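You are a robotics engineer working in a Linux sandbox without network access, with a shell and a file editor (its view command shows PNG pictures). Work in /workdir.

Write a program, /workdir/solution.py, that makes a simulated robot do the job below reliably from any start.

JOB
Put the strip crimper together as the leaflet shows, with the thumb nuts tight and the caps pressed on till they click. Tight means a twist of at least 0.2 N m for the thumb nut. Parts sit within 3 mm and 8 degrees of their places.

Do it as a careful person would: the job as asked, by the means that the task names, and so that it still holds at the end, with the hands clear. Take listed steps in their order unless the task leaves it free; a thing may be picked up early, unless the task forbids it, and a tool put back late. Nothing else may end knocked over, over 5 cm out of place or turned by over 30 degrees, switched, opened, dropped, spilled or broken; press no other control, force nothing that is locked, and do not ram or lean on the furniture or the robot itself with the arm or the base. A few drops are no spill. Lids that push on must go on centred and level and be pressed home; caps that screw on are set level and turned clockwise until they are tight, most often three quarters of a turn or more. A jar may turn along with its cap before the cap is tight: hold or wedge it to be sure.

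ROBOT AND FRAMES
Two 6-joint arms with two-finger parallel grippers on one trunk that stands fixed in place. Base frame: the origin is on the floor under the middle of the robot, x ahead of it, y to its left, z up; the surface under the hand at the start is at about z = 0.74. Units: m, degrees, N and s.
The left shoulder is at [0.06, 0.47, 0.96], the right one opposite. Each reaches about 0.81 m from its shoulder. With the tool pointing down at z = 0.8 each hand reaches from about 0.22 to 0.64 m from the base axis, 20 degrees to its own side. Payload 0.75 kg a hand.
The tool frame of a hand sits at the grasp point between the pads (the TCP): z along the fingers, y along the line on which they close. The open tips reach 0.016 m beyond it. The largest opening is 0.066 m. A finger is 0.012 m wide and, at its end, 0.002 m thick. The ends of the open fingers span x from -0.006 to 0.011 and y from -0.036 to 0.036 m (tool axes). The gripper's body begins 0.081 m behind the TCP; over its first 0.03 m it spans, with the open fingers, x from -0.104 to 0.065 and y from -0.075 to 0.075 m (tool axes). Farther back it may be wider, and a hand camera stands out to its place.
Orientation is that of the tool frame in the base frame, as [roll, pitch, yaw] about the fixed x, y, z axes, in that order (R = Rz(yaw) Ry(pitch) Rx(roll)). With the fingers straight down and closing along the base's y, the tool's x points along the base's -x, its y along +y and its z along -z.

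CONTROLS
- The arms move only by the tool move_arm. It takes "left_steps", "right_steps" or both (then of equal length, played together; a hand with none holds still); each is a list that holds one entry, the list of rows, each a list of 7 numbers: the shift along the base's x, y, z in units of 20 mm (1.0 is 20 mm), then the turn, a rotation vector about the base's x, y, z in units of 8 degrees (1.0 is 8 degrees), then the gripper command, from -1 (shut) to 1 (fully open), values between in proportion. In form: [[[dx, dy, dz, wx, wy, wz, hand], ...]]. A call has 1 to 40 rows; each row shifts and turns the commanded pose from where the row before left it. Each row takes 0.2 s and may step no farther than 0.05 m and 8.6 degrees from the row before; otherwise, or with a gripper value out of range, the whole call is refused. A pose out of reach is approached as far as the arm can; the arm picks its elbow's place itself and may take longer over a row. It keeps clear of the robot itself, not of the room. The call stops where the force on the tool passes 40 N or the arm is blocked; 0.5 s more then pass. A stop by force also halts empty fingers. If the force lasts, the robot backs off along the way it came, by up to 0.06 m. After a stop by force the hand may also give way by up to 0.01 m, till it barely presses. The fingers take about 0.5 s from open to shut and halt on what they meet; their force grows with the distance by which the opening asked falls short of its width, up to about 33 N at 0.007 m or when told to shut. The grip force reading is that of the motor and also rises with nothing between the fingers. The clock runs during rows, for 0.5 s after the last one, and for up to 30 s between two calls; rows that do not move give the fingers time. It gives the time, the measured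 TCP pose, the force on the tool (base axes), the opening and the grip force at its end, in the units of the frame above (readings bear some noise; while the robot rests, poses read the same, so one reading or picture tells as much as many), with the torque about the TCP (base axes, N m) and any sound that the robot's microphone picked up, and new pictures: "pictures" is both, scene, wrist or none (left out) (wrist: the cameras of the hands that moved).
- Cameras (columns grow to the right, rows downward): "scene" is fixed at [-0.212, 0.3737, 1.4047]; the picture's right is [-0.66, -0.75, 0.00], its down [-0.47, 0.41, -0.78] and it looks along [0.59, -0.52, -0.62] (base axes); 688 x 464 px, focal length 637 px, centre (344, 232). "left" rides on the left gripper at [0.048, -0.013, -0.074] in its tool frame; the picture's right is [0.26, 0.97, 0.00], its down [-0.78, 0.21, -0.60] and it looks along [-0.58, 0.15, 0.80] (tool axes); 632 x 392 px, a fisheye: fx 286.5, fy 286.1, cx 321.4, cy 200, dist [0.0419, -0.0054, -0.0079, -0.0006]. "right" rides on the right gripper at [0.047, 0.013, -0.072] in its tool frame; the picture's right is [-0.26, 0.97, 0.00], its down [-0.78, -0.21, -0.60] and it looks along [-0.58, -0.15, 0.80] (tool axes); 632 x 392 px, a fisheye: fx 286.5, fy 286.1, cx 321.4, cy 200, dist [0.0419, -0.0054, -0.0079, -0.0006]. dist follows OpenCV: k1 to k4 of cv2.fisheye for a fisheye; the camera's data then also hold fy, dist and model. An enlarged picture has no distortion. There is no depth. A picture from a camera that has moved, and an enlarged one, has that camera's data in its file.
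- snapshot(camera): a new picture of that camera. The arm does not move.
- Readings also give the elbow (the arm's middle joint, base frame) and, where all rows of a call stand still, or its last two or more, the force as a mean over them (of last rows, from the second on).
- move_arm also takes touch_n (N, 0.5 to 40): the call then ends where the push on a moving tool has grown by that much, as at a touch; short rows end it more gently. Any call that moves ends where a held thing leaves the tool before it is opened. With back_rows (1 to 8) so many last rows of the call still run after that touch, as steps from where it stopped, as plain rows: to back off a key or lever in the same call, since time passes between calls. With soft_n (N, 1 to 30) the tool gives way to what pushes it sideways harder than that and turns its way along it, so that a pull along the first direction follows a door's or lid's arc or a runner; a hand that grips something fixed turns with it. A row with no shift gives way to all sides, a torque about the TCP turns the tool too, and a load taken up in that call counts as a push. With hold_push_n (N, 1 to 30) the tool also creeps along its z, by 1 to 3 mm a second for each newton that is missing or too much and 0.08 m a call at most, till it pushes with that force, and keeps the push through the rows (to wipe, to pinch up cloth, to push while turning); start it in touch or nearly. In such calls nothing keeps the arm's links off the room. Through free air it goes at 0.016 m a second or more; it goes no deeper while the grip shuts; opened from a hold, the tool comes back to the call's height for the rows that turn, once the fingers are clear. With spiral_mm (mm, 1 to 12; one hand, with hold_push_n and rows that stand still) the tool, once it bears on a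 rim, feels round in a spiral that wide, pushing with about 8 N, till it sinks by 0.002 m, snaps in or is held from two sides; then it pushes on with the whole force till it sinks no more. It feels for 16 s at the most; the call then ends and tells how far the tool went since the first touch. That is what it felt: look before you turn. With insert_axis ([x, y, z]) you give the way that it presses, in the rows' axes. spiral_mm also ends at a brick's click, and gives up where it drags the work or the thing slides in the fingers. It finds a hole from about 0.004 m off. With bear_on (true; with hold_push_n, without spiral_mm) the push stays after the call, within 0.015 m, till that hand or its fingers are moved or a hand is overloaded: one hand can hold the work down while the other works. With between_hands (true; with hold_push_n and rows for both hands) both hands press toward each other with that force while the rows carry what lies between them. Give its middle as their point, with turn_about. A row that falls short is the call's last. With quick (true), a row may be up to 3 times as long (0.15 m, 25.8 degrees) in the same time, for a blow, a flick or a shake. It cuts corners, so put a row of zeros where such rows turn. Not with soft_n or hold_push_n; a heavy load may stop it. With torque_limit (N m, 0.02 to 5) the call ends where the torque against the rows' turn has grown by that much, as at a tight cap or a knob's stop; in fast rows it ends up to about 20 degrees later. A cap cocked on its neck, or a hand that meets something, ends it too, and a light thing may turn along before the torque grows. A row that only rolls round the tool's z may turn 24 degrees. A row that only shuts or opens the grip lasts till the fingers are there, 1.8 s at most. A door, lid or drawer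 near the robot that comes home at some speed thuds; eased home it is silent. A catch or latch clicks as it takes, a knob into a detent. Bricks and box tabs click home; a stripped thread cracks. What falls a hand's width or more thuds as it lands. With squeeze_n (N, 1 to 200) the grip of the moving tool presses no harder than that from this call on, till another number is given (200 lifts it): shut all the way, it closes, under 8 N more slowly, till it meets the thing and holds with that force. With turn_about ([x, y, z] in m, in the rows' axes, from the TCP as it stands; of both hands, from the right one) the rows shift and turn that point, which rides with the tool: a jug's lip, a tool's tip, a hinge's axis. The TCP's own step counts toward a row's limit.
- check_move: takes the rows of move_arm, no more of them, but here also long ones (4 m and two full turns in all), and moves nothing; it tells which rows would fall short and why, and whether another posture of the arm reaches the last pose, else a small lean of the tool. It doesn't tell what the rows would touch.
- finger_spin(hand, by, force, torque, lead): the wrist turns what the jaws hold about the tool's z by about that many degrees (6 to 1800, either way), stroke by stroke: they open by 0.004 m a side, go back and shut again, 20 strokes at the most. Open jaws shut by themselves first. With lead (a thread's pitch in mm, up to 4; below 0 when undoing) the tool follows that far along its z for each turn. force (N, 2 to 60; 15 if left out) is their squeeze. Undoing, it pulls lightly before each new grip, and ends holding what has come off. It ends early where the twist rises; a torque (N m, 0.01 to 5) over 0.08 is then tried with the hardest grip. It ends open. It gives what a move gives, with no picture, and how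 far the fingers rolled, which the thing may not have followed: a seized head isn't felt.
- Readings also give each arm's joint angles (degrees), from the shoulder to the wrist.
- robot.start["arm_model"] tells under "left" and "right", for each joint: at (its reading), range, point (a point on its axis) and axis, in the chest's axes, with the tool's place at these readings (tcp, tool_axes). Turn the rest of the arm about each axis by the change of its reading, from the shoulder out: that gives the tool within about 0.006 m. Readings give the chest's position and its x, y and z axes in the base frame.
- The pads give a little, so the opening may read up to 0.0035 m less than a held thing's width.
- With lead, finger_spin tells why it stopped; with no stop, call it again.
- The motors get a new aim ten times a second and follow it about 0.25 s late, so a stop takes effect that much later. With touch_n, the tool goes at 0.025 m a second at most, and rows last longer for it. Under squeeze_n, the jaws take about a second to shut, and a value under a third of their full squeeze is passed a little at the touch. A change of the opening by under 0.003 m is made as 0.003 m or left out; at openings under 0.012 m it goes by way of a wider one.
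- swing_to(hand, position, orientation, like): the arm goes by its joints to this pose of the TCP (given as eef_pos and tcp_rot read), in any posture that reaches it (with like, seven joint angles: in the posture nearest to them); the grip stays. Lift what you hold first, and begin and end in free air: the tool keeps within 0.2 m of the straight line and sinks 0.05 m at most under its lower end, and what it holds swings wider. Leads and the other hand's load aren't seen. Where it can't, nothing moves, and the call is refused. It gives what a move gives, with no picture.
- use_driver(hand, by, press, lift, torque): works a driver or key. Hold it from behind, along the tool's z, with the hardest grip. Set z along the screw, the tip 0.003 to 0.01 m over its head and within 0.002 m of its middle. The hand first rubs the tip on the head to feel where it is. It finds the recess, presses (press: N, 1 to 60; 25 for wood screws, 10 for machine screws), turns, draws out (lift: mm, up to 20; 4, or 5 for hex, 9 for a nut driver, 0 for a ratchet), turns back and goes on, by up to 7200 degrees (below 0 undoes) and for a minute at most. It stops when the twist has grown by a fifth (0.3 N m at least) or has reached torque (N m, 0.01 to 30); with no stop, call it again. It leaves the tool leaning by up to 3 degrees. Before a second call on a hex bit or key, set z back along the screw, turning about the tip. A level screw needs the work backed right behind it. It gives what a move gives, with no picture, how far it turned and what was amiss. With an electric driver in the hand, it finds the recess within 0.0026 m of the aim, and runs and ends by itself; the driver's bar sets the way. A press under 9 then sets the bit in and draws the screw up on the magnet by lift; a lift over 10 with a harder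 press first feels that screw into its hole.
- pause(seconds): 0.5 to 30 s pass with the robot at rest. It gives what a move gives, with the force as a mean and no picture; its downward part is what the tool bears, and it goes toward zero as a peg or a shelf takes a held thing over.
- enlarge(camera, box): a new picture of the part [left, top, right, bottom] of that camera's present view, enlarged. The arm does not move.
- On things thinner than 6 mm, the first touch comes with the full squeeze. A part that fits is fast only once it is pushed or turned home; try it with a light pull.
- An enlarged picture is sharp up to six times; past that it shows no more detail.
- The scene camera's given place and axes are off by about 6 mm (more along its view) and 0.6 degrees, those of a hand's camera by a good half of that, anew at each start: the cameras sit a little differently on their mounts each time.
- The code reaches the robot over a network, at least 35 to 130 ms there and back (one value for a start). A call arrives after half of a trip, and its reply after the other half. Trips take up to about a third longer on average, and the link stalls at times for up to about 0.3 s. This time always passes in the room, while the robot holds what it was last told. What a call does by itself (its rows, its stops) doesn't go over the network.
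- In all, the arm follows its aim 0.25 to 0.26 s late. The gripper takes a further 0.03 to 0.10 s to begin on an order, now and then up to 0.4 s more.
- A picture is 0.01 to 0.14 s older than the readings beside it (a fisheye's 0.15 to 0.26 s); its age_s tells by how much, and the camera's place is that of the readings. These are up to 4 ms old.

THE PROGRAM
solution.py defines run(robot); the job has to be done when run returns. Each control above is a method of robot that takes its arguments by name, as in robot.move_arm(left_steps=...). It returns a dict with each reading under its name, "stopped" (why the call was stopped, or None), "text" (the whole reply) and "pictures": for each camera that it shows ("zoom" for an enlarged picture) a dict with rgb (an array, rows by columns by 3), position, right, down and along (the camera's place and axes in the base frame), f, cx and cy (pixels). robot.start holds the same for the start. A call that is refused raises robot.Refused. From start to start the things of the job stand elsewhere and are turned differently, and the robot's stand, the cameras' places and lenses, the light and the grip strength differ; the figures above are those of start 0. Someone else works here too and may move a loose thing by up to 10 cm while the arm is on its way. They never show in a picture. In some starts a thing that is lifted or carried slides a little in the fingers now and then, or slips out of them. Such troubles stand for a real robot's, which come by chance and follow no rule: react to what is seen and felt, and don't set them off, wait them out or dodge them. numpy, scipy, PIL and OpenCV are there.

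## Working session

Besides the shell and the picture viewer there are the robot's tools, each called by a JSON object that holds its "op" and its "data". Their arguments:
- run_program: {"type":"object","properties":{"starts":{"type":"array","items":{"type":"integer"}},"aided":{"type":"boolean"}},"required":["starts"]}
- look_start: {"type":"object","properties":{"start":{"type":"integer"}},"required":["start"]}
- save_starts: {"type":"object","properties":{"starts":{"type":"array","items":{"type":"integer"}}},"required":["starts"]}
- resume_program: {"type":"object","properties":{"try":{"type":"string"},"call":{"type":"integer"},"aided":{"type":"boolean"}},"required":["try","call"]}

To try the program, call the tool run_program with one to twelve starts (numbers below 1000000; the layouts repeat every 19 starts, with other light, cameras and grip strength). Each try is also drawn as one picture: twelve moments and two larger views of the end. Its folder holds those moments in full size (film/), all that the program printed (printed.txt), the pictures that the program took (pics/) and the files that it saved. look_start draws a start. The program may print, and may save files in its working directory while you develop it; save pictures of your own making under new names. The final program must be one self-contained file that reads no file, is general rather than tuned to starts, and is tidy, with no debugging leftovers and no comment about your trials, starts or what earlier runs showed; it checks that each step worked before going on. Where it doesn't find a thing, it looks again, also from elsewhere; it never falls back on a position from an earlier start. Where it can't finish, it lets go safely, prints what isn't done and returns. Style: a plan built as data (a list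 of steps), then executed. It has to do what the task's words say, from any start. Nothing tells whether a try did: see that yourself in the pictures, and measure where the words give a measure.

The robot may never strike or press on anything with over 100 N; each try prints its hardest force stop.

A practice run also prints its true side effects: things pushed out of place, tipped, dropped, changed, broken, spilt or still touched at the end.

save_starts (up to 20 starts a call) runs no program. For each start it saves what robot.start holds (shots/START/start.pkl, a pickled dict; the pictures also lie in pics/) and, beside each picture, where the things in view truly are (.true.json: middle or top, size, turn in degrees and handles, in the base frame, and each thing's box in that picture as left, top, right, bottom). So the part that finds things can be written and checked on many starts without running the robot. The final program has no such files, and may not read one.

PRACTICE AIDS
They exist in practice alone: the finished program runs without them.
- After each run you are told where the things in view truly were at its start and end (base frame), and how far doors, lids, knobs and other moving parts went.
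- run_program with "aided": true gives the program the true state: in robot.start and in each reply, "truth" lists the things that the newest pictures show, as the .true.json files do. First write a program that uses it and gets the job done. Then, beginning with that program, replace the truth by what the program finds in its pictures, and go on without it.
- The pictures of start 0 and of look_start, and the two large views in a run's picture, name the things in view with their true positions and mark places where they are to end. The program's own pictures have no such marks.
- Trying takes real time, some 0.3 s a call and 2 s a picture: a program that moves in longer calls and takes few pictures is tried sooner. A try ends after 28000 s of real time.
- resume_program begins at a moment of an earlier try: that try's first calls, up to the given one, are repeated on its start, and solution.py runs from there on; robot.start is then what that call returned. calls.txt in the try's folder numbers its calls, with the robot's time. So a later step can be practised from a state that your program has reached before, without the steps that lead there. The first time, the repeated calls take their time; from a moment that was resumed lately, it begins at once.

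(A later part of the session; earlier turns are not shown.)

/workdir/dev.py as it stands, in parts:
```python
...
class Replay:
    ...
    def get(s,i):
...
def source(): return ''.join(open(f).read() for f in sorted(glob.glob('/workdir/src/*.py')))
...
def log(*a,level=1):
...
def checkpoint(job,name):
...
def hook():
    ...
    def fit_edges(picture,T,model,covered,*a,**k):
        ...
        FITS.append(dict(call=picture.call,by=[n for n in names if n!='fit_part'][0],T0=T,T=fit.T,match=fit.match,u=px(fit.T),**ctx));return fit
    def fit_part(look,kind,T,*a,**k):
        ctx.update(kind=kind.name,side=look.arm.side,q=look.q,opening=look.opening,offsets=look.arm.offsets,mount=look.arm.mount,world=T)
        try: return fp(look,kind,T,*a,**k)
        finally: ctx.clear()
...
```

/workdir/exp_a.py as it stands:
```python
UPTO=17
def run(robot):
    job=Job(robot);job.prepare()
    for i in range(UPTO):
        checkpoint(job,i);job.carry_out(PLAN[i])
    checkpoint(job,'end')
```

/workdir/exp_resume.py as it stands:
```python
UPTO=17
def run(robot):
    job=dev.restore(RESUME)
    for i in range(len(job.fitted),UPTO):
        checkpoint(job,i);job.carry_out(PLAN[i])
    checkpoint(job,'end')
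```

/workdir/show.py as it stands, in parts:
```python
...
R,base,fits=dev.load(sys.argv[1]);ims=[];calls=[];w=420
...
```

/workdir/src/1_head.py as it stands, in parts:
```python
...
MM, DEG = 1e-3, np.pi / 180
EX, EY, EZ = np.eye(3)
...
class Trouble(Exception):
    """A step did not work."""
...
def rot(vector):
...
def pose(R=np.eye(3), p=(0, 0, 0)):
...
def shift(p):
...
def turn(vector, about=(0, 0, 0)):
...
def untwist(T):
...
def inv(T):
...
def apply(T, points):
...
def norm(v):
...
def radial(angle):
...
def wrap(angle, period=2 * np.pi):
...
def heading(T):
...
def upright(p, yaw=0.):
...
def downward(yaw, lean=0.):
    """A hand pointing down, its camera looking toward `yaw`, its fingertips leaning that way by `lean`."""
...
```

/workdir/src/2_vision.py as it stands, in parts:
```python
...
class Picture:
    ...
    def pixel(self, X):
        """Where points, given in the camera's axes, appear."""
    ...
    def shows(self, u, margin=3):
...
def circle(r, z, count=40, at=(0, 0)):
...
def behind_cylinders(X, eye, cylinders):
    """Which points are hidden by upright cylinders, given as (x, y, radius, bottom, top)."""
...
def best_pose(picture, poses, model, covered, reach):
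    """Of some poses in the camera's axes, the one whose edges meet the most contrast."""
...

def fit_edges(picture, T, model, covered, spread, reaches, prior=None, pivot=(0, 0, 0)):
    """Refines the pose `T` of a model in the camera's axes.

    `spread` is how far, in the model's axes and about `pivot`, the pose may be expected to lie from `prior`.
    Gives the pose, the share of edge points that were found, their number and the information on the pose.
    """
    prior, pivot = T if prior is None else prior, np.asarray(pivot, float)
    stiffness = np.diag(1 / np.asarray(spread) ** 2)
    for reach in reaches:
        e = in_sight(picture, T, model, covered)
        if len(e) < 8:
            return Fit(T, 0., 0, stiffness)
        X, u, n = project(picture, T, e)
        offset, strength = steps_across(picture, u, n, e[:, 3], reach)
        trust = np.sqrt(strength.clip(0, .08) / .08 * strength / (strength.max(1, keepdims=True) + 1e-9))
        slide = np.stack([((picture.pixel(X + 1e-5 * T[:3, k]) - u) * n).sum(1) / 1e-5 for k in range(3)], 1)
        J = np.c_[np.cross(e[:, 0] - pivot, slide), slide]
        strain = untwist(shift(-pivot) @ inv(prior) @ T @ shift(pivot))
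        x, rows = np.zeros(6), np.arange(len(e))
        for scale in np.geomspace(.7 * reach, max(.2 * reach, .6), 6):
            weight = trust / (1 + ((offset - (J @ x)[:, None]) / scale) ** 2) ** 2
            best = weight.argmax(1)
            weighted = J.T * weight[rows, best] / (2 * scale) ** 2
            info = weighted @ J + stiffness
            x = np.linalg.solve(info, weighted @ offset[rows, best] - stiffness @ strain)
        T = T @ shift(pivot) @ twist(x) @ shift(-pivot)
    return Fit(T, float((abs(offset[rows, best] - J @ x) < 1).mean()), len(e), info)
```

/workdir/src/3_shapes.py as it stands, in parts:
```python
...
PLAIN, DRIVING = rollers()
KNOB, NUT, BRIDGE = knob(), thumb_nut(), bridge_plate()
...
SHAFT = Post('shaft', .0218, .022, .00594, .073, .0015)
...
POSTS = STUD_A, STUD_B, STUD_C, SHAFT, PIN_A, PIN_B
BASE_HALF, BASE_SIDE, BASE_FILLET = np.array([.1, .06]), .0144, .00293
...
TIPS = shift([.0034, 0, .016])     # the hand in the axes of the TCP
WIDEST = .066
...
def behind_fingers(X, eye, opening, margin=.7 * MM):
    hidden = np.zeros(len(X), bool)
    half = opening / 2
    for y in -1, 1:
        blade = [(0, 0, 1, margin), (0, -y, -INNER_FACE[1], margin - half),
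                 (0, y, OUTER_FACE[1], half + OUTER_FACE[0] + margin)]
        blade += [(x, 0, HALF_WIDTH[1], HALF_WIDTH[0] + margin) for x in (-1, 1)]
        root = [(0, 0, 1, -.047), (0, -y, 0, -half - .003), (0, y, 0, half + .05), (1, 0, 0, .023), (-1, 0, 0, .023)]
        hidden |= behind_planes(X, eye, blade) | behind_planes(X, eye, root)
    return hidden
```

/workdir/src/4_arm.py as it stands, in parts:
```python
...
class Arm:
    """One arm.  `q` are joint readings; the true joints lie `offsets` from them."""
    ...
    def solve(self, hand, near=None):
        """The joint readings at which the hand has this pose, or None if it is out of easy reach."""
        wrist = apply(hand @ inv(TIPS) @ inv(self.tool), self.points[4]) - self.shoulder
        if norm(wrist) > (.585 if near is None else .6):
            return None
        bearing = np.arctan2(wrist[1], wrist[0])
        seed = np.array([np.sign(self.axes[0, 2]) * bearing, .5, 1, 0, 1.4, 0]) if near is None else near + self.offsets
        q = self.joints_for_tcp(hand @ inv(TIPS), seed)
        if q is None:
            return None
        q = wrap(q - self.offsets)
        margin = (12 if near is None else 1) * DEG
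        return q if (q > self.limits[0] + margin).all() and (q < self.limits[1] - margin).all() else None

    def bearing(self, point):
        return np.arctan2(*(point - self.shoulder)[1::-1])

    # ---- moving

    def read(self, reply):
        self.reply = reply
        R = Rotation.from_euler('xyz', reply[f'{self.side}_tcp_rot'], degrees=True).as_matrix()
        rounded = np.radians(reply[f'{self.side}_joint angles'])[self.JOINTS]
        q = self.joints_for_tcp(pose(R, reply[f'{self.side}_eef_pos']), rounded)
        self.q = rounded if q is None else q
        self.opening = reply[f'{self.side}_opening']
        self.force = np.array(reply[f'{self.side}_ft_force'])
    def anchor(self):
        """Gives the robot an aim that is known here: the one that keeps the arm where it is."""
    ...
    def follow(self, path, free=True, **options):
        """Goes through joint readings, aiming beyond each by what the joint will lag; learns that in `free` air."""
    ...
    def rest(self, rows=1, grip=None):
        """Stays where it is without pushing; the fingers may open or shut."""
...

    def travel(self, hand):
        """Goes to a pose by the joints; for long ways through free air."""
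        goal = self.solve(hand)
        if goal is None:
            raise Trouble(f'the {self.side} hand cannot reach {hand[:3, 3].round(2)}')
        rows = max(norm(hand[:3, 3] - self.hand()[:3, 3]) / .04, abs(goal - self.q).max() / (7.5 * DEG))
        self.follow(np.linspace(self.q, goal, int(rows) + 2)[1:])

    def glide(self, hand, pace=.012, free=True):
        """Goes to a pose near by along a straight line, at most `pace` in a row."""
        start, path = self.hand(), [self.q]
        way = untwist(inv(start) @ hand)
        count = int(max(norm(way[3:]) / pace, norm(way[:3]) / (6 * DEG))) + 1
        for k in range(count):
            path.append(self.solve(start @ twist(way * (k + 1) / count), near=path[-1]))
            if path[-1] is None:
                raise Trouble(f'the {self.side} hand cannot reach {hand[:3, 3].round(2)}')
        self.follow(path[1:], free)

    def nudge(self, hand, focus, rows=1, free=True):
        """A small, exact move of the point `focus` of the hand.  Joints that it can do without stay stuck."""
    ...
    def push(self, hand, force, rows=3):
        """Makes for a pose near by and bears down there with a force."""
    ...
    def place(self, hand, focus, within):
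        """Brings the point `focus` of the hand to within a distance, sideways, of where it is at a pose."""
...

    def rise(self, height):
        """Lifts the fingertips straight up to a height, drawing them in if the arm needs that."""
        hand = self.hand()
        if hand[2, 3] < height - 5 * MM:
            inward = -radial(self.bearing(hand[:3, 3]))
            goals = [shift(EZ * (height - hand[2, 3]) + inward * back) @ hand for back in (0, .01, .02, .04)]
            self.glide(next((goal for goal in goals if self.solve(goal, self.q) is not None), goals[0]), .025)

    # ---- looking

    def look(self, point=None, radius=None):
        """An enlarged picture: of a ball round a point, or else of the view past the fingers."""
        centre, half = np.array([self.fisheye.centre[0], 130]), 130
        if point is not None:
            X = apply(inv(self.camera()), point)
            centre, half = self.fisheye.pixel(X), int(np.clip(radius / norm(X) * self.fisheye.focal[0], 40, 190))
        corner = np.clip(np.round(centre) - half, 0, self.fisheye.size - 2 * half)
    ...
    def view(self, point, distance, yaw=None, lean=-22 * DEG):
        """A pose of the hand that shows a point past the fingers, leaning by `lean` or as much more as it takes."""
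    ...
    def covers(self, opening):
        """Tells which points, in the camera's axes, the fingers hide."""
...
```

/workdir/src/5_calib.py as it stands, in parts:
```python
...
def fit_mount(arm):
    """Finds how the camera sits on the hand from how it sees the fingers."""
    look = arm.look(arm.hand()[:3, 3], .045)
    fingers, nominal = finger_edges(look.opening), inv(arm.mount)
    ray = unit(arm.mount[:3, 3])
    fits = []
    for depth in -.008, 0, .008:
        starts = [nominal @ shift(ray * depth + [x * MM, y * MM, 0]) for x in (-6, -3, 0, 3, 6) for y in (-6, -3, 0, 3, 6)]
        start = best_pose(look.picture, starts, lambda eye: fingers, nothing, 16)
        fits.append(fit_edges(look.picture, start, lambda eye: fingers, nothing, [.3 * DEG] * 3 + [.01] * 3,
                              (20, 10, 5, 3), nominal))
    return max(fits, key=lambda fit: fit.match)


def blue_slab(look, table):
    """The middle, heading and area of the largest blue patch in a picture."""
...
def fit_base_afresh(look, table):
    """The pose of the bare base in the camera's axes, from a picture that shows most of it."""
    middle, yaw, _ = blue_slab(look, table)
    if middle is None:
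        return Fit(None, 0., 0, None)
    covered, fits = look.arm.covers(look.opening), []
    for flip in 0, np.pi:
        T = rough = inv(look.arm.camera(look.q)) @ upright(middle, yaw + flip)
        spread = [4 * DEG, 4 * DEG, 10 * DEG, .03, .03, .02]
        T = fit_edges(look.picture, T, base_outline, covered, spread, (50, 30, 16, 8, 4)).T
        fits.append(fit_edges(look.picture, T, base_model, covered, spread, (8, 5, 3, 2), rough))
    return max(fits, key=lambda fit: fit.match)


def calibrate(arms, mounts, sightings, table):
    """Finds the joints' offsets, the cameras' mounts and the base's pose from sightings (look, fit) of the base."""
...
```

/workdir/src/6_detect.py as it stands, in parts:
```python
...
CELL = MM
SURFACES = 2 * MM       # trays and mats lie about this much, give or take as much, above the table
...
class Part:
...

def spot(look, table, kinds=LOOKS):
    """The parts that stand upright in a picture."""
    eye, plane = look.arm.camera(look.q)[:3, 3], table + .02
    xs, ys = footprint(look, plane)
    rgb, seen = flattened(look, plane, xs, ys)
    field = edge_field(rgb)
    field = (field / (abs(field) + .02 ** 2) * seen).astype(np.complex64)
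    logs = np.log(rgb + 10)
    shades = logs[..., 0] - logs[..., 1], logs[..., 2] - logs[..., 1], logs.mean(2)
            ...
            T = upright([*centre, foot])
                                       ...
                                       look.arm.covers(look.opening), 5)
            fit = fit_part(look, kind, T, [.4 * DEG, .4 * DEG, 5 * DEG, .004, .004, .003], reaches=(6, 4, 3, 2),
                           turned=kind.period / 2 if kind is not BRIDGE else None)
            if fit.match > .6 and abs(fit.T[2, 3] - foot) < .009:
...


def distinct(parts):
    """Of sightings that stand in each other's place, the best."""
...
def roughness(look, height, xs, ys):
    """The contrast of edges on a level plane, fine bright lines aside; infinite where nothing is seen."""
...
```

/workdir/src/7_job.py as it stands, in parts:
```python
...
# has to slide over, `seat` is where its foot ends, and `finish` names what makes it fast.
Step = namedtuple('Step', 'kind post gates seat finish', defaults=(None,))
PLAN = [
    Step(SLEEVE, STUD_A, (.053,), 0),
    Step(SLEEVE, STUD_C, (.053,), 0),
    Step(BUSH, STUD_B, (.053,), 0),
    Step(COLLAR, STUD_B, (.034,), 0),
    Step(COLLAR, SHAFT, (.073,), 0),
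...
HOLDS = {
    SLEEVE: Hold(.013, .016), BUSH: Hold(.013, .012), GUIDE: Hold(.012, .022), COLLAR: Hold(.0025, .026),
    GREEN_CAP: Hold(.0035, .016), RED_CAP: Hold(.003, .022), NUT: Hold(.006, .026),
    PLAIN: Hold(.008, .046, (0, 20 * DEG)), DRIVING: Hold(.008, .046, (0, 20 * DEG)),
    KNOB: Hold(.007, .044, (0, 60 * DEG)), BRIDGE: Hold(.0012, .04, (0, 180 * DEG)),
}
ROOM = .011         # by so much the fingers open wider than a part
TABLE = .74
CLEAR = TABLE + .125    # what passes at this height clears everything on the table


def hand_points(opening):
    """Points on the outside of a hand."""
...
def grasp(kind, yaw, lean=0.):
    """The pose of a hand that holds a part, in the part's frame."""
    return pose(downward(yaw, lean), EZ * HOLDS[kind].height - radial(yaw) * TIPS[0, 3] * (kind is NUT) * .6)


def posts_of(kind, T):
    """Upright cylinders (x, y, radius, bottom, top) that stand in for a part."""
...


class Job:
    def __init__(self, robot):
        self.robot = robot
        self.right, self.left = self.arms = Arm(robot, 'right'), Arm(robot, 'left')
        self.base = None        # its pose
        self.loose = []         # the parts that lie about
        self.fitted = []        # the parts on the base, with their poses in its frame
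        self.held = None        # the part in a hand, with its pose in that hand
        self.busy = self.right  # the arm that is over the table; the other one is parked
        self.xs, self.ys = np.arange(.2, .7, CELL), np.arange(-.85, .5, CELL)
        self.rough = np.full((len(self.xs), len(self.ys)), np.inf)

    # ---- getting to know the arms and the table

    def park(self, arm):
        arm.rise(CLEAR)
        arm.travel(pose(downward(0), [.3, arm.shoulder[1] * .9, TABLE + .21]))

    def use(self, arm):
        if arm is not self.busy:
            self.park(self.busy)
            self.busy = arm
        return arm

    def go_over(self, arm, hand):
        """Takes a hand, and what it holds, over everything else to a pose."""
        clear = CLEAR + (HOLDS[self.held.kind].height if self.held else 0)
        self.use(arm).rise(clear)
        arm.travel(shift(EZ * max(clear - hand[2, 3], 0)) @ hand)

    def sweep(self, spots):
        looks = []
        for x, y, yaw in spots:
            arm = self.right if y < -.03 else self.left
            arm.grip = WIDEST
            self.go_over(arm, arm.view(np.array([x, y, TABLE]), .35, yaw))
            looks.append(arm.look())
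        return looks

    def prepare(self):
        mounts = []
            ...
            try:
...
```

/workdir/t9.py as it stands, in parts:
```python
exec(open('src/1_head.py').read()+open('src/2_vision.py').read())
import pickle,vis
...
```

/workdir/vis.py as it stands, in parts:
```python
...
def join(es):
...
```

View /workdir/tmp/m.png

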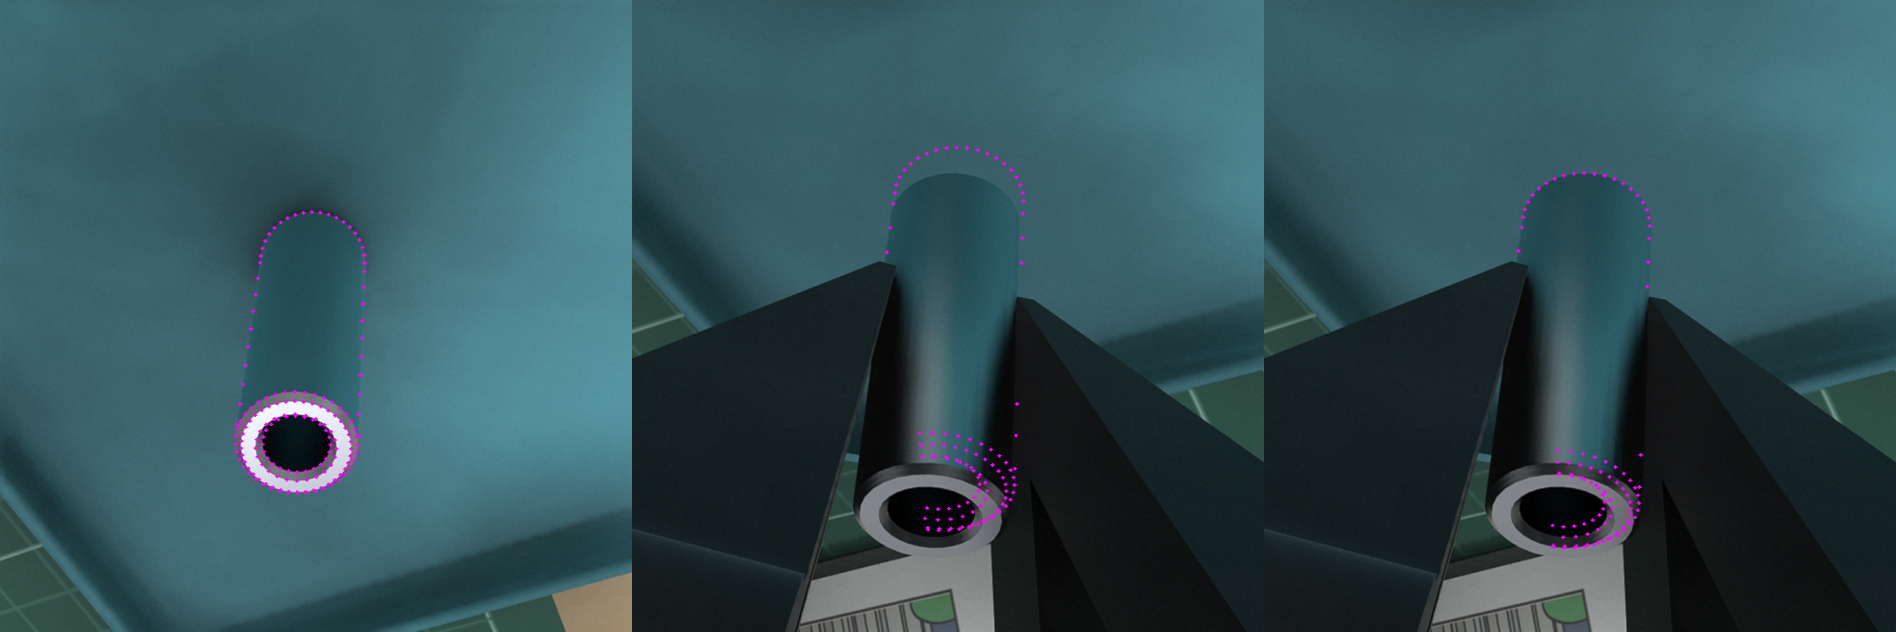

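```bash
cd /workdir; cp -r src tmp/src_v1; python3 - <<'E'
def sub(fn,a,b,cnt=1):
    s=open(fn).read();assert a in s,(fn,a);open(fn,'w').write(s.replace(a,b,cnt))
V='src/2_vision.py'
sub(V,"spread, reaches, prior=None","spread, reach, prior=None")
sub(V,"""    `spread` is how far, in the model's axes and about `pivot`, the pose may be expected to lie from `prior`.
""","""    `spread` is how far, in the model's axes and about `pivot`, the pose may be expected to lie from `prior`;
    `reach` is how far from each edge its picture is sought at first.
""")
sub(V,"    for reach in reaches:\n","""    pixels = picture.focal[0] / norm(apply(T, pivot))
    finest = max(2.2, .3 * MM * pixels)
    widest = max(reach * pixels, finest)
    for reach in np.geomspace(widest, finest, 2 + int(1.3 * np.log2(widest / finest))):
""")
sub(V,"max(.2 * reach, .6), 6)",".25 * reach, 6)")
sub(V,"J @ x) < 1).mean())","J @ x) < .45 * finest).mean())")
sub('src/3_shapes.py',"(0, -y, 0, -half - .003)","(0, -y, 0, -half - .007)")
C='src/5_calib.py'
sub(C,"""[.3 * DEG] * 3 + [.01] * 3,
                              (20, 10, 5, 3), nominal))""","""[.3 * DEG] * 3 + [.01] * 3, .003,
                              nominal))""")
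sub(C,"spread, (50, 30, 16, 8, 4)).T","spread, .025).T")
sub(C,"spread, (8, 5, 3, 2), rough)","spread, .004, rough)")
D='src/6_detect.py'
s=open(D).read()
a=s.index("def fit_part");b=s.index("def spot")
s=s[:a]+'''def fit_part(look, kind, T, spread, reach, others=(), turned=0., covered=None):
    """Fits a part near the pose `T` in the room, or near some `others`; it may be `turned` that much either way."""
    camera, covered = look.arm.camera(look.q), covered or look.arm.covers(look.opening)
    fits = []
    for start in T, *others:
        start = inv(camera) @ start
        if kind.period and turned:
            turns = np.arange(-turned, turned, min(kind.period / 8, 3 * DEG))
            start = best_pose(look.picture, [start @ turn(EZ * angle) for angle in turns], kind.model, covered, 4)
        fits.append(fit_edges(look.picture, start, kind.model, covered, spread, reach, pivot=EZ * kind.height / 2))
    fit = max(fits, key=lambda fit: fit.match * fit.count)
    return fit._replace(T=camera @ fit.T)


'''+s[b:]
s=s.replace("""[.4 * DEG, .4 * DEG, 5 * DEG, .004, .004, .003], reaches=(6, 4, 3, 2),
                           turned=kind.period / 2 if kind is not BRIDGE else None)""","""[.4 * DEG, .4 * DEG, 5 * DEG, .004, .004, .003], .003,
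                           turned=kind.period / 2 * (kind is not BRIDGE))""")
open(D,'w').write(s)
A='src/4_arm.py'
s=open(A).read()
s=s.replace("(.585 if near is None else .6)","(.591 if near is None else .602)")
a=s.index("    def travel");b=s.index("    def glide")
s=s[:a]+'''    def travel(self, hand):
        """Goes to a pose in a straight line, turning as the joints' ranges allow; for long ways through free air."""
        start, goal = self.hand()[:3, 3], self.solve(hand)
        if goal is None:
            raise Trouble(f'the {self.side} hand cannot reach {hand[:3, 3].round(2)}')
        rows = int(max(norm(hand[:3, 3] - start) / .04, abs(goal - self.q).max() / (7.5 * DEG))) + 1
        path = np.linspace(self.q, goal, rows + 1)
        for q, point in zip(path, np.linspace(start, hand[:3, 3], rows + 1)):
            straight = self.solve(pose(self.hand(q)[:3, :3], point), q)
            q[:] = q if straight is None else straight
        self.follow(path[1:])

'''+s[b:]
a=s.index("    def rise");b=s.index("    # ---- looking")
s=s[:a]+'''    def over(self, hand, height):
        """The pose straight above another with the fingertips at a height, drawn in if the arm needs that."""
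        lifted, inward = shift(EZ * max(height - hand[2, 3], 0)) @ hand, -radial(self.bearing(hand[:3, 3]))
        goals = (shift(inward * back) @ lifted for back in np.arange(0, .05, .005))
        return next((goal for goal in goals if self.solve(goal) is not None), lifted)

    def rise(self, height):
        if self.hand()[2, 3] < height - 5 * MM:
            self.glide(self.over(self.hand(), height), .025)

'''+s[b:]
open(A,'w').write(s)
E
python3 - <<'E'
s=open('/workdir/src/7_job.py').read()
head=s[:s.index("class Job:")]
head=head.replace("""    return pose(downward(yaw, lean), EZ * HOLDS[kind].height - radial(yaw) * TIPS[0, 3] * (kind is NUT) * .6)""","""    height = max(HOLDS[kind].height, .002 * (lean > 0) + .006 * np.sin(lean))
    return pose(downward(yaw, lean), EZ * height - radial(yaw) * TIPS[0, 3] * (kind is NUT))""")
head=head.replace("CLEAR = TABLE + .125    # what passes at this height clears everything on the table\n","""CLEAR = TABLE + .115    # what passes at this height clears everything on the table
REACH = .563        # so far from its shoulder a hand gets at the table from straight above
""")
head=head.replace("""def posts_of(kind, T):""",'''def extent(kind):
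    """The radius of a ball round a part's middle that shows it with some margin."""
    return .11 if kind is BRIDGE else 1.5 * max(kind.radius, kind.height / 2) + .005


def posts_of(kind, T):''')
body='''class Job:
    def __init__(self, robot):
        self.robot = robot
        self.right, self.left = self.arms = Arm(robot, 'right'), Arm(robot, 'left')
        self.base = None        # its pose
        self.loose = []         # the parts that lie about
        self.fitted = []        # the parts on the base, with their poses in its frame
        self.held = None        # the part in a hand, with its pose in that hand
        self.busy = self.right  # the arm that is over the table; the other one is parked
        self.xs, self.ys = np.arange(.2, .7, CELL), np.arange(-.85, .5, CELL)
        self.rough = np.full((len(self.xs), len(self.ys)), np.inf)

    # ---- getting to know the arms and the table

    def park(self, arm):
        arm.rise(CLEAR)
        arm.travel(pose(downward(0), [.3, arm.shoulder[1] * .9, TABLE + .21]))

    def use(self, arm):
        if arm is not self.busy:
            self.park(self.busy)
            self.busy = arm
        return arm

    def go_over(self, arm, hand):
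        """Takes a hand, and what it holds, over everything else to a pose or to where it is above that."""
        clear = CLEAR + (max(self.held.T[2, 3], 0) if self.held else 0)
        self.use(arm).rise(clear)
        arm.travel(arm.over(hand, clear))

    def survey(self, x, y, yaw=0.):
        arm = self.right if y < -.03 else self.left
        arm.grip = WIDEST
        self.go_over(arm, arm.view(np.array([x, y, TABLE]), .35, yaw))
        return arm.look()

    def prepare(self):
        mounts = []
        for arm in self.arms:
            arm.anchor()
            arm.grip = .04
            self.park(arm)
            for lean in 0, -20 * DEG, 20 * DEG:
                arm.glide(pose(downward(0, lean), arm.hand()[:3, 3]))
                mount = fit_mount(arm)
                if mount.match > .8:
                    break
            else:
                raise Trouble(f'the {arm.side} camera does not show its fingers')
            mounts.append(mount)
            arm.mount = inv(mount.T)
        self.busy = self.left
        looks = [self.survey(x, y) for x, y in zip(cycle((.37, .46)), np.arange(.37, -.74, -.1))]
        middle = max((blue_slab(look, TABLE) for look in looks), key=lambda slab: slab[2])[0]
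        if middle is None:
            raise Trouble('the base is not to be seen')
        sightings = []
        for arm, distance, yaw, lean in [(self.right, .35, 0, -20), (self.right, .28, -70, -10),
                                         (self.right, .26, 0, 10), (self.right, .24, 70, 0), (self.right, .22, 20, -10),
                                         (self.left, .42, 0, 10), (self.left, .44, -25, 20)]:
            try:
                self.go_over(arm, arm.view(middle, distance, arm.bearing(middle) + yaw * DEG, lean * DEG))
            except Trouble:
                continue
            look = arm.look()
            if any(seen.arm is arm for seen, _ in sightings):
                fit = fit_edges(look.picture, inv(arm.camera()) @ self.base, base_model, arm.covers(arm.opening),
                                [DEG] * 3 + [.006] * 3, .01)
            else:
                fit = fit_base_afresh(look, TABLE)
            log('base', arm.side, round(fit.match, 2), level=2)  #D
            if fit.match > .62:
                sightings.append((look, fit))
                self.base = calibrate(self.arms, mounts, sightings, TABLE)
                middle = self.base[:3, 3]
        if not all(any(look.arm is arm for look, _ in sightings) for arm in self.arms):
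            raise Trouble('the base could not be measured')
        log('calibrated', len(sightings), self.base[:3, 3].round(4), round(heading(self.base) / DEG, 1), *[(a.offsets / DEG).round(1) for a in self.arms])  #D
        self.loose = distinct([part for look in looks for part in self.loose_in(look)])
        self.rough = np.min([roughness(look, TABLE + 2 * SURFACES, self.xs, self.ys) for look in looks], 0)
        log('stock', len(self.loose), *[f'{p.kind.name[:8]} {p.T[0, 3]:.2f},{p.T[1, 3]:.2f} {p.match:.2f};' for p in self.loose])  #D

    def loose_in(self, look):
        return [part for part in spot(look, TABLE) if (abs(apply(inv(self.base), part.middle)[:2]) > BASE_HALF).any()]

    def note(self, look):
        """Puts right what is known of the loose parts; gives those that the look shows."""
        seen, known = self.loose_in(look), []
        camera, covered = inv(look.arm.camera(look.q)), look.arm.covers(look.opening)
        for part in self.loose:
            X = apply(camera @ part.T, circle(part.kind.radius, part.kind.height, 8)[:, 0])
            if (look.picture.shows(look.picture.pixel(X), 10) & ~covered(X)).all():
                part.match *= .6
            if part.match > .25 and not any(new.kind is part.kind and norm(new.middle - part.middle) < .012
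                                            for new in seen):
                known.append(part)
        self.loose = distinct(seen + known)
        return [part for part in seen if part in self.loose]

    # ---- keeping clear

    def obstacles(self, but=None):
        """Upright cylinders (x, y, radius, bottom, top) for what stands on the table."""
        top = self.base[2, 3]
        found = [(*apply(self.base, [x, y, 0])[:2], .014, TABLE, top)
                 for x in np.linspace(-.088, .088, 10) for y in np.linspace(-.048, .048, 6)]
        found += [(*apply(self.base, [post.x, post.y, 0])[:2], post.radius, top, top + post.height) for post in POSTS]
        for part in self.fitted:
            found += posts_of(part.kind, self.base @ part.T)
        for part in self.loose:
            found += posts_of(part.kind, part.T) if part is not but else []
        return np.array(found)

    def crowding(self, hand, opening, obstacles):
        """How near a hand that comes down to this pose gets to things, or to the leaflet behind them."""
        X = apply(hand, hand_points(opening))
        gap = np.maximum(norm(X[:, None, :2] - obstacles[:, :2]) - obstacles[:, 2], X[:, 2:] - obstacles[:, 4] + MM)
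        beyond = X[:, 0] - .4 * (X[:, 2] - TABLE) - (obstacles[:, 0].max() + .03)
        return (np.clip(1 - gap.min(0) / .008, 0, 3) ** 2).sum() * 3 + max(beyond.max(), 0) / .01

    def easiest(self, arm, hands, cost):
        """Of some poses of a hand, the one within reach that costs least."""
        best, least = None, np.inf
        for rank, hand in sorted(((cost(hand), hand) for hand in hands), key=lambda pair: pair[0]):
            q = arm.solve(hand) if rank < least else None
            if q is not None and rank + .3 * q[5] ** 2 + .3 * abs(q[5] - arm.q[5]) < least:
                best, least = hand, rank + .3 * q[5] ** 2 + .3 * abs(q[5] - arm.q[5])
        return best

    # ---- finding a part

    def arm_for(self, part):
        right, left = (arm.reach(part.middle) for arm in self.arms)
        return self.right if right < max(left, .62) else self.left

    def choose(self, kind):
        """The loose part of a kind that is nearest to the right hand."""
        wanted = sum(step.kind is kind for step in PLAN) - sum(part.kind is kind for part in self.fitted)
        parts = sorted((part for part in self.loose if part.kind is kind and part.match > .5),
                       key=lambda part: -part.match)[:wanted]
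        return min(parts, key=lambda part: self.right.reach(part.middle) + .3 * (part.match < .6), default=None)

    def search(self, kind):
        """Goes over the table again, seeing it from other sides, till a part of a kind shows."""
        for x, yaw in (.42, 0), (.32, -50), (.5, 40):
            for y in np.arange(.45, -.8, -.13):
                try:
                    self.note(self.survey(x, y, yaw * DEG * np.sign(y + .03)))
                except Trouble:
                    continue
                if self.choose(kind):
                    return self.choose(kind)
        raise Trouble(f'no {kind.name} is to be seen')

    def find(self, kind):
        """A part of a kind, with a fresh look at it by the hand that is to take it."""
        for attempt in range(8):
            part = self.choose(kind) or self.search(kind)
            arm = self.arm_for(part)
            arm.grip = WIDEST
            self.go_over(arm, arm.view(part.middle, .28 if kind is BRIDGE or attempt % 2 else .2, lean=-12 * DEG))
            look = arm.look()
            for seen in self.note(look):
                if seen.kind is kind and norm(seen.middle - part.middle) < .025:
                    return seen, look
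            log('gone', kind.name, part.middle.round(3))  #D
            part.match = min(part.match, .5)
        raise Trouble(f'no {kind.name} stays in sight')

    # ---- taking a part

    def choose_grasp(self, part, look, lean):
        arm, kind, hold = look.arm, part.kind, HOLDS[part.kind]
        xs, ys = (c + np.arange(-.05, .05, CELL) for c in part.T[:2, 3])
        rough = roughness(look, part.T[2, 3] + 2 * MM, xs, ys)
        grid = np.stack(np.broadcast_arrays(xs[:, None], ys[None], part.T[2, 3] + 2 * MM), -1).reshape(-1, 3)
        wider = [(x, y, r + 2.5 * MM, z0 - 4 * MM, z1) for x, y, r, z0, z1 in posts_of(kind, part.T)]
        shown = ~behind_cylinders(grid, arm.camera(look.q)[:3, 3], wider) & np.isfinite(rough.ravel())
        obstacles, rough, grid = self.obstacles(but=part), rough.ravel()[shown], grid[shown]

        def cost(hand):
            x, y, _ = abs((grid - hand[:3, 3]) @ rot(EZ * heading(hand))).T
            under = (x < .009) & (abs(y - hold.width / 2 - .005) < .006)
            rims = np.sqrt((rough[under].clip(0, .1) ** 2).mean()) / .02 if under.any() and hold.height < .011 else 0
            return self.crowding(hand, hold.width + ROOM, obstacles) + 2 * rims

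        level = upright(part.T[:3, 3], heading(part.T))
        yaws = hold.headings[0] + np.arange(0, 2 * np.pi - 1e-3, hold.headings[1])
        hands = [level @ grasp(kind, yaw, lean) for yaw in yaws]
        if kind is BRIDGE:
            seat = self.base @ shift([0, SHAFT.y, .06]) @ inv(level)
            hands = [hand for hand in hands if arm.solve(seat @ hand) is not None] or hands
        hand = self.easiest(arm, hands, cost)
        if hand is None:
            raise Trouble(f'no way to take the {kind.name}')
        log('grasp', kind.name, arm.side, 'yaw', round(wrap(heading(hand) + np.pi) / DEG), 'lean', round(lean / DEG), 'cost', round(cost(hand), 1))  #D
        return hand

    def pick(self, part, look, lean=0.):
        arm, kind, hold = look.arm, part.kind, HOLDS[part.kind]
        hand = self.choose_grasp(part, look, lean)
        top = kind.height - hold.height
        self.go_over(arm, shift(EZ * (top + .016)) @ hand)
        arm.glide(shift(EZ * (top + .016)) @ hand, .02)
        fit = fit_part(arm.look(part.middle, extent(kind)), kind, part.T,
                       [.4 * DEG, .4 * DEG, 3 * DEG, .002, .002, .002], .003, scatter(part.T, (EX, EY), .003))
        log('close', round(fit.match, 2), ((fit.T - part.T)[:3, 3] / MM).round(1))  #D
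        if fit.match < .55:
            raise Trouble(f'the {kind.name} is not where it was')
        before, after = (upright(T[:3, 3], heading(T) * bool(kind.period)) for T in (part.T, fit.T))
        part.T, hand = fit.T, after @ inv(before) @ hand
        arm.grip = min(hold.width + ROOM, WIDEST)
        arm.place(shift(EZ * (top + .003)) @ hand, (0, 0, 0), 1.2 * MM)
        arm.glide(hand, .006, free=False)
        for _ in range(4):
            error = apply(inv(hand), arm.hand()[:3, 3])
            log('down', (error / MM).round(1), level=2)  #D
            if norm(error[:2]) < .9 * MM and abs(error[2]) < .7 * MM:
                break
            arm.nudge(hand, (0, 0, 0), free=False)
        if norm(error) > 2.5 * MM:
            raise Trouble(f'something is in the way of the fingers at the {kind.name}')
        arm.rest(4, grip=0)
        log('shut', (error / MM).round(1), 'opening', arm.opening, arm.reply[arm.side + '_grasp_force'])  #D
        self.held = Part(kind, inv(arm.hand()) @ part.T)
        self.held.T[1, 3] = 0
        if not self.holds():
            self.let_go()
            raise Trouble(f'the fingers missed the {kind.name}')
        self.loose.remove(part)
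        arm.glide(shift(EZ * .02) @ arm.hand(), .008)

    def holds(self):
        return self.held is not None and abs(self.busy.opening + .0015 - HOLDS[self.held.kind].width) < .004

    def measure_held(self):
        """Finds how the part lies in the fingers."""
        arm, kind = self.busy, self.held.kind
        if not self.holds():
            raise Trouble(f'the {kind.name} has slipped out of the fingers')
        T = arm.hand() @ self.held.T
        look = arm.look(apply(T, EZ * kind.height / 2), extent(kind))
        fit = fit_part(look, kind, T, [3 * DEG] * 3 + [.002] * 3, .002, scatter(T, (arm.hand()[:3, 0], EZ), .0025))
        log('held', round(fit.match, 2), fit.count, 'moved', (untwist(inv(T) @ fit.T) / ([DEG] * 3 + [MM] * 3)).round(1), 'at', ((inv(arm.hand()) @ fit.T)[:3, 3] / MM).round(2), 'axis', ((inv(arm.hand()) @ fit.T)[:2, 2] / DEG).round(1))  #D
        if fit.match < .5:
            raise Trouble(f'the {kind.name} does not lie in the fingers as it should')
        self.held.T = inv(arm.hand()) @ fit.T

    def let_go(self):
        self.busy.rest()
        self.busy.rest(3, grip=HOLDS[self.held.kind].width + ROOM)
        self.held = None

    # ---- bringing a part within the right hand's reach

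    def free_spot(self, arm, part):
        """A flat, free place that `arm` gets at and where the right hand can take the part from straight above."""
        size = 2 * int((part.kind.radius + .012) / CELL) + 1
        rough = cv2.dilate(np.float32(self.rough.clip(0, 1)), cv2.getStructuringElement(cv2.MORPH_ELLIPSE, (size, size)))
        grid = np.stack(np.broadcast_arrays(self.xs[::5, None], self.ys[None, ::5], TABLE), -1).reshape(-1, 3)
        obstacles = self.obstacles(but=part)
        room = np.min([norm(grid[:, :2] - [x, y]) - r - .5 * (top - TABLE) for x, y, r, _, top in obstacles], 0)
        cost = (rough[::5, ::5].ravel() / .02).clip(.6) ** 2 + np.clip((part.kind.radius + .03 - room) / .008, 0, None) ** 2
        cost += 1e3 * (self.right.reach(grid) > REACH - .015) + 2 * norm(grid - part.middle)
        cost += np.clip((arm.reach(grid) - max(REACH - .015, arm.reach(part.middle))) / .04, 0, None) ** 2
        log('spot', grid[cost.argmin()].round(3), round(cost.min(), 1))  #D
        return grid[cost.argmin()]

    def set_down(self, point):
        arm, kind, obstacles = self.busy, self.held.kind, self.obstacles()
        hands = [upright(point, yaw) @ inv(self.held.T) for yaw in np.arange(0, 360, 10) * DEG]
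        hand = self.easiest(arm, hands, lambda hand: self.crowding(hand, HOLDS[kind].width + ROOM, obstacles))
        if hand is None:
            raise Trouble(f'no way to set the {kind.name} down')
        self.go_over(arm, hand)
        self.measure_held()
        hand = upright(point, heading(arm.hand() @ self.held.T)) @ inv(self.held.T)
        arm.glide(shift(EZ * .012) @ hand, .02)
        arm.glide(shift(-EZ * 2 * MM) @ hand, .003, free=False)
        T = arm.hand() @ self.held.T
        log('set down', ((T[:3, 3] - point) / MM).round(1), arm.force)  #D
        self.loose.append(Part(kind, upright(T[:3, 3], heading(T))))
        self.let_go()

    def fetch(self, kind):
        """Gets a part of a kind into the right hand."""
        for _ in range(3):
            part, look = self.find(kind)
            arm = look.arm
            if arm is self.right and arm.reach(part.middle) < REACH:
                return self.pick(part, look)
            point = self.free_spot(arm, part)
            beyond = max(arm.reach(part.middle), arm.reach(point)) - REACH
            self.pick(part, look, np.arcsin(np.clip(beyond / .18 + .05, 0, .7)) * (beyond > 0))
            self.set_down(point)
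        raise Trouble(f'the {kind.name} stays out of reach')

    # ---- setting a part on the base

    def measure_base(self, reach=.004):
        """Finds the base in a wide picture, past the fingers and whatever hides it."""
        arm = self.right
        look = arm.look(apply(arm.camera(), [0, 0, .1]), 1)
        camera, fingers = arm.camera(), arm.covers(look.opening)
        parts = [(part.kind, self.base @ part.T) for part in self.fitted]
        parts += [(self.held.kind, arm.hand() @ self.held.T)] if self.held else []
        bodies = [(x, y, r + MM, z0 - MM, z1 + .5 * MM) for kind, T in parts for x, y, r, z0, z1 in posts_of(kind, T)]

        def covered(X):
            return fingers(X) | behind_cylinders(apply(camera, X), camera[:3, 3], bodies)
        fit = fit_edges(look.picture, inv(camera) @ self.base, base_model, covered,
                        [.15 * DEG, .15 * DEG, DEG, .003, .003, .001], reach)
        log('base', round(fit.match, 2), fit.count, (untwist(inv(self.base) @ camera @ fit.T) / ([DEG] * 3 + [MM] * 3)).round(2), 'sd', (np.sqrt(np.diag(np.linalg.inv(fit.info)))[3:] / MM).round(2))  #D
        if fit.match < .5:
            raise Trouble('the base is not where it was')
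        self.base = camera @ fit.T

    def turns_for(self, step):
        """The headings, in the base's frame, at which a part may be set on."""
        if step.kind is BRIDGE:
            return [0.]
        mate = {DRIVING: PLAIN, KNOB: DRIVING}.get(step.kind)
        if mate is None:
            return np.arange(0, 360, 10) * DEG
        phase = next(heading(part.T) for part in self.fitted if part.kind is mate)
        return phase + np.arange(0, 360, 60) * DEG if mate is DRIVING else -phase + np.arange(10, 360, 20) * DEG

    def hand_at(self, step, height, yaw):
        """The pose of the hand at which its part is on the step's post, with its foot at a height."""
        return self.base @ upright([step.post.x, step.post.y, height], yaw) @ inv(self.held.T)

    def foot(self, step):
        """Where the foot of the held part is, from the foot of its post."""
        return (inv(self.base) @ self.right.hand() @ self.held.T)[:3, 3] - [step.post.x, step.post.y, 0]

    def bring_over(self, step):
        """Takes the held part to just above its post; gives its heading in the base's frame."""
        arm, obstacles = self.right, self.obstacles()

        def cost(hand):
            camera = apply(inv(self.base) @ hand, arm.mount[:3, 3])
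            return self.crowding(hand, HOLDS[step.kind].width + ROOM, obstacles) + norm(camera[:2] / BASE_HALF) ** 2

        hand = self.easiest(arm, [self.hand_at(step, step.seat, yaw) for yaw in self.turns_for(step)], cost)
        if hand is None:
            raise Trouble(f'the {step.post.name} is out of reach')
        yaw = heading(inv(self.base) @ hand @ self.held.T)
        self.go_over(arm, hand)
        self.measure_held()
        self.measure_base()
        arm.glide(self.hand_at(step, (SHAFT if step.kind is BRIDGE else step.post).height + .005, yaw))
        return yaw

    def pass_gate(self, step, gate, yaw):
        """Gets the held part's foot over the end of a post: aims, dips, and tries again if it stands on top."""
        arm = self.right
        for attempt in range(8):
            if attempt % 2 == 0:
                self.measure_held()
                self.measure_base()
            focus = self.held.T[:3, 3]
            arm.place(self.hand_at(step, gate + 1.5 * MM, yaw), focus, .5 * MM)
            before = self.foot(step)  #D
            arm.nudge(self.hand_at(step, gate - 2.5 * MM, yaw), focus, rows=2, free=False)
            dipped = self.foot(step)  #D
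            for force in 4, 8:
                if self.foot(step)[2] > gate - 3 * MM and norm(self.foot(step)[:2]) < 1.8 * MM:
                    arm.push(self.hand_at(step, min(self.foot(step)[2], gate), yaw), force, 2)
            log('gate', gate, 'from', ((before - EZ * gate) / MM).round(1), 'dip', ((dipped - EZ * gate) / MM).round(1), 'to', ((self.foot(step) - EZ * gate) / MM).round(1), arm.force)  #D
            if self.foot(step)[2] < gate - 2.8 * MM:
                return
            arm.glide(self.hand_at(step, gate + .004, yaw))
        raise Trouble(f'the {step.kind.name} does not go on the {step.post.name}')

    def slide_home(self, step, yaw):
        self.right.glide(self.hand_at(step, step.seat - MM, yaw), .005, free=False)
        for force in 4, 8:
            if self.foot(step)[2] > step.seat + 1.5 * MM:
                self.right.push(self.hand_at(step, self.foot(step)[2], yaw), force)
        log('seat', ((self.foot(step) - EZ * step.seat) / MM).round(2), self.right.force)  #D
        if self.foot(step)[2] > step.seat + .0025:
            raise Trouble(f'the {step.kind.name} sticks on the {step.post.name}')
        self.let_go()

    def press(self, step, yaw):
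        arm = self.right
        for force in 4, 8, 12, 16, 20, 25, 30:
            arm.push(self.hand_at(step, max(self.foot(step)[2], step.seat), yaw), force)
            log('press', force, (self.foot(step) / MM).round(2), arm.force, arm.opening, arm.reply['text'].split('clock:')[0], [(k, arm.reply[k]) for k in set(arm.reply) - set(self.robot.start) - {'text', 'stopped'}])  #D
        arm.look(arm.hand()[:3, 3], .025)
        self.let_go()

    def screw(self, step, yaw):
        arm = self.right
        for k in range(3):
            arm.read(self.robot.finger_spin(hand='right', by=1440, force=15, torque=.3, lead=1))
            log('spin', (self.foot(step) / MM).round(2), arm.reply['text'])  #D
            arm.look(apply(arm.hand(), self.held.T[:3, 3]), .03)
        self.held = None
        arm.grip = WIDEST * .6
        arm.anchor()

    def check(self, step, yaw):
        """Looks at a part on the base."""
        arm, kind = self.right, step.kind
        arm.rise(self.base[2, 3] + SHAFT.height + .012)
        arm.rest(2, grip=WIDEST)
        part = Part(kind, upright([step.post.x, step.post.y, step.seat], yaw))
        self.fitted.append(part)
        self.measure_base()
        T = self.base @ part.T
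        fit = fit_part(arm.look(apply(T, EZ * kind.height / 2), extent(kind)), kind, T,
                       [DEG, DEG, 5 * DEG, .0005, .0005, .002], .002, turned=min(kind.period / 2, 10 * DEG))
        log('check', round(fit.match, 2), (untwist(inv(T) @ fit.T) / ([DEG] * 3 + [MM] * 3)).round(1))  #D
        part.T = inv(self.base) @ fit.T

    def carry_out(self, step):
        if self.held is None:
            self.fetch(step.kind)
        yaw = self.bring_over(step)
        checkpoint(self, 'hover')  #D
        for gate in step.gates:
            self.pass_gate(step, gate, yaw)
        getattr(self, step.finish)(step, yaw)
        self.check(step, yaw)


def run(robot):
    job = Job(robot)
    job.prepare()
    for step in PLAN:
        checkpoint(job, PLAN.index(step))  #D
        job.carry_out(step)
'''
head=head.replace("defaults=(None,))","defaults=('slide_home',))")
head=head.replace("def posts_of(kind, T):",'''def scatter(T, axes, distance):
    """Poses that lie round another along two axes."""
    return [shift((a * axes[0] + b * axes[1]) * distance) @ T for a, b in product((-1, 0, 1), repeat=2) if a or b]


def posts_of(kind, T):''')
open('/workdir/src/7_job.py','w').write(head+body)
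s=open('/workdir/src/4_arm.py').read()
s=s.replace("    # ---- moving\n",'''    def reach(self, point):
        return norm((point - self.shoulder)[..., :2])

    # ---- moving
''')
open('/workdir/src/4_arm.py','w').write(s)
E
cat > t18.py <<'E'
import dev,sys,numpy as np,cv2,time
G={};exec(dev.source(),G);globals().update(G);dev.G=G
R=dev.ROBOT=dev.Replay('runs/013_start1');dev.ECHO=1
job=Job(R);t=time.time();job.prepare();print(time.time()-t)
E
python3 t18.py; python3 -m pyflakes --version
```

```text
48 calibrated 7 [ 0.3864 -0.1595  0.7555] -134.9 [-0.7 -0.2  0.1  2.8 -2.   0.5] [ 0.1 -0.6  1.2 -0.5 -1.7  0.5]
48 stock 18 bridge p 0.52,-0.42 0.99; green ca 0.39,0.11 0.98; plain ro 0.43,0.05 0.97; thumb nu 0.53,0.16 0.94; driving  0.43,-0.35 0.94; knob 0.42,-0.44 0.90; steel bu 0.51,0.04 0.90; red cap 0.41,-0.59 0.89; bronze c 0.36,0.04 0.87; thumb nu 0.39,0.16 0.85; bronze c 0.36,-0.34 0.85; guide ro 0.33,-0.52 0.82; spacer s 0.36,-0.39 0.80; guide ro 0.31,0.13 0.78; thumb nu 0.32,0.28 0.77; spacer s 0.32,0.20 0.76; green ca 0.42,-0.50 0.72; steel bu 0.57,-0.04 0.43;
15.744774103164673
python3.13: No module named pyflakes
```

```bash
cd /workdir; cat > lint.py <<'E'
"""undefined names and long lines"""
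import dev,builtins,symtable,sys
s=dev.source();G={};exec(s,G)
def walk(t):
    for y in t.get_symbols():
        if y.is_global() and y.is_referenced() and y.get_name() not in G and not hasattr(builtins,y.get_name()): print('undefined',y.get_name(),'in',t.get_name())
    for c in t.get_children(): walk(c)
walk(symtable.symtable(s,'s','exec'))
import re
for n in set(re.findall(r'(?:self|arm|job)\.(\w+)\(',s)):
    if f'def {n}(' not in s: print('no method',n)
if sys.argv[1:]:
    for l in s.splitlines():
        if len(l)>120 and not l.endswith('#D'): print('long',l)
    clean='\n'.join(l for l in s.splitlines() if not l.endswith('#D'))
    for n in set(re.findall(r'def (\w+)',s))|{k for k in G if k[0]!='_'}:
        if len(re.findall(r'\b'+n+r'\b',clean))<2: print('unused',n)
E
python3 lint.py; python3 build.py exp_a.py
cat > lg.sh <<'E'
#!/bin/bash
grep -v -E "^[0-9]+ [0-9]+s    " /workdir/runs/$1/log.txt | awk -v a=${2:-0} -v b=${3:-99999} '!($1 ~ /^[0-9]+$/) || ($1>=a && $1<=b)' | sed -E 's/ +/ /g; s/\[ /[/g; s/ \]/]/g' | cut -c1-${W:-150}
E
chmod +x lg.sh
```

```text
(no output)
```

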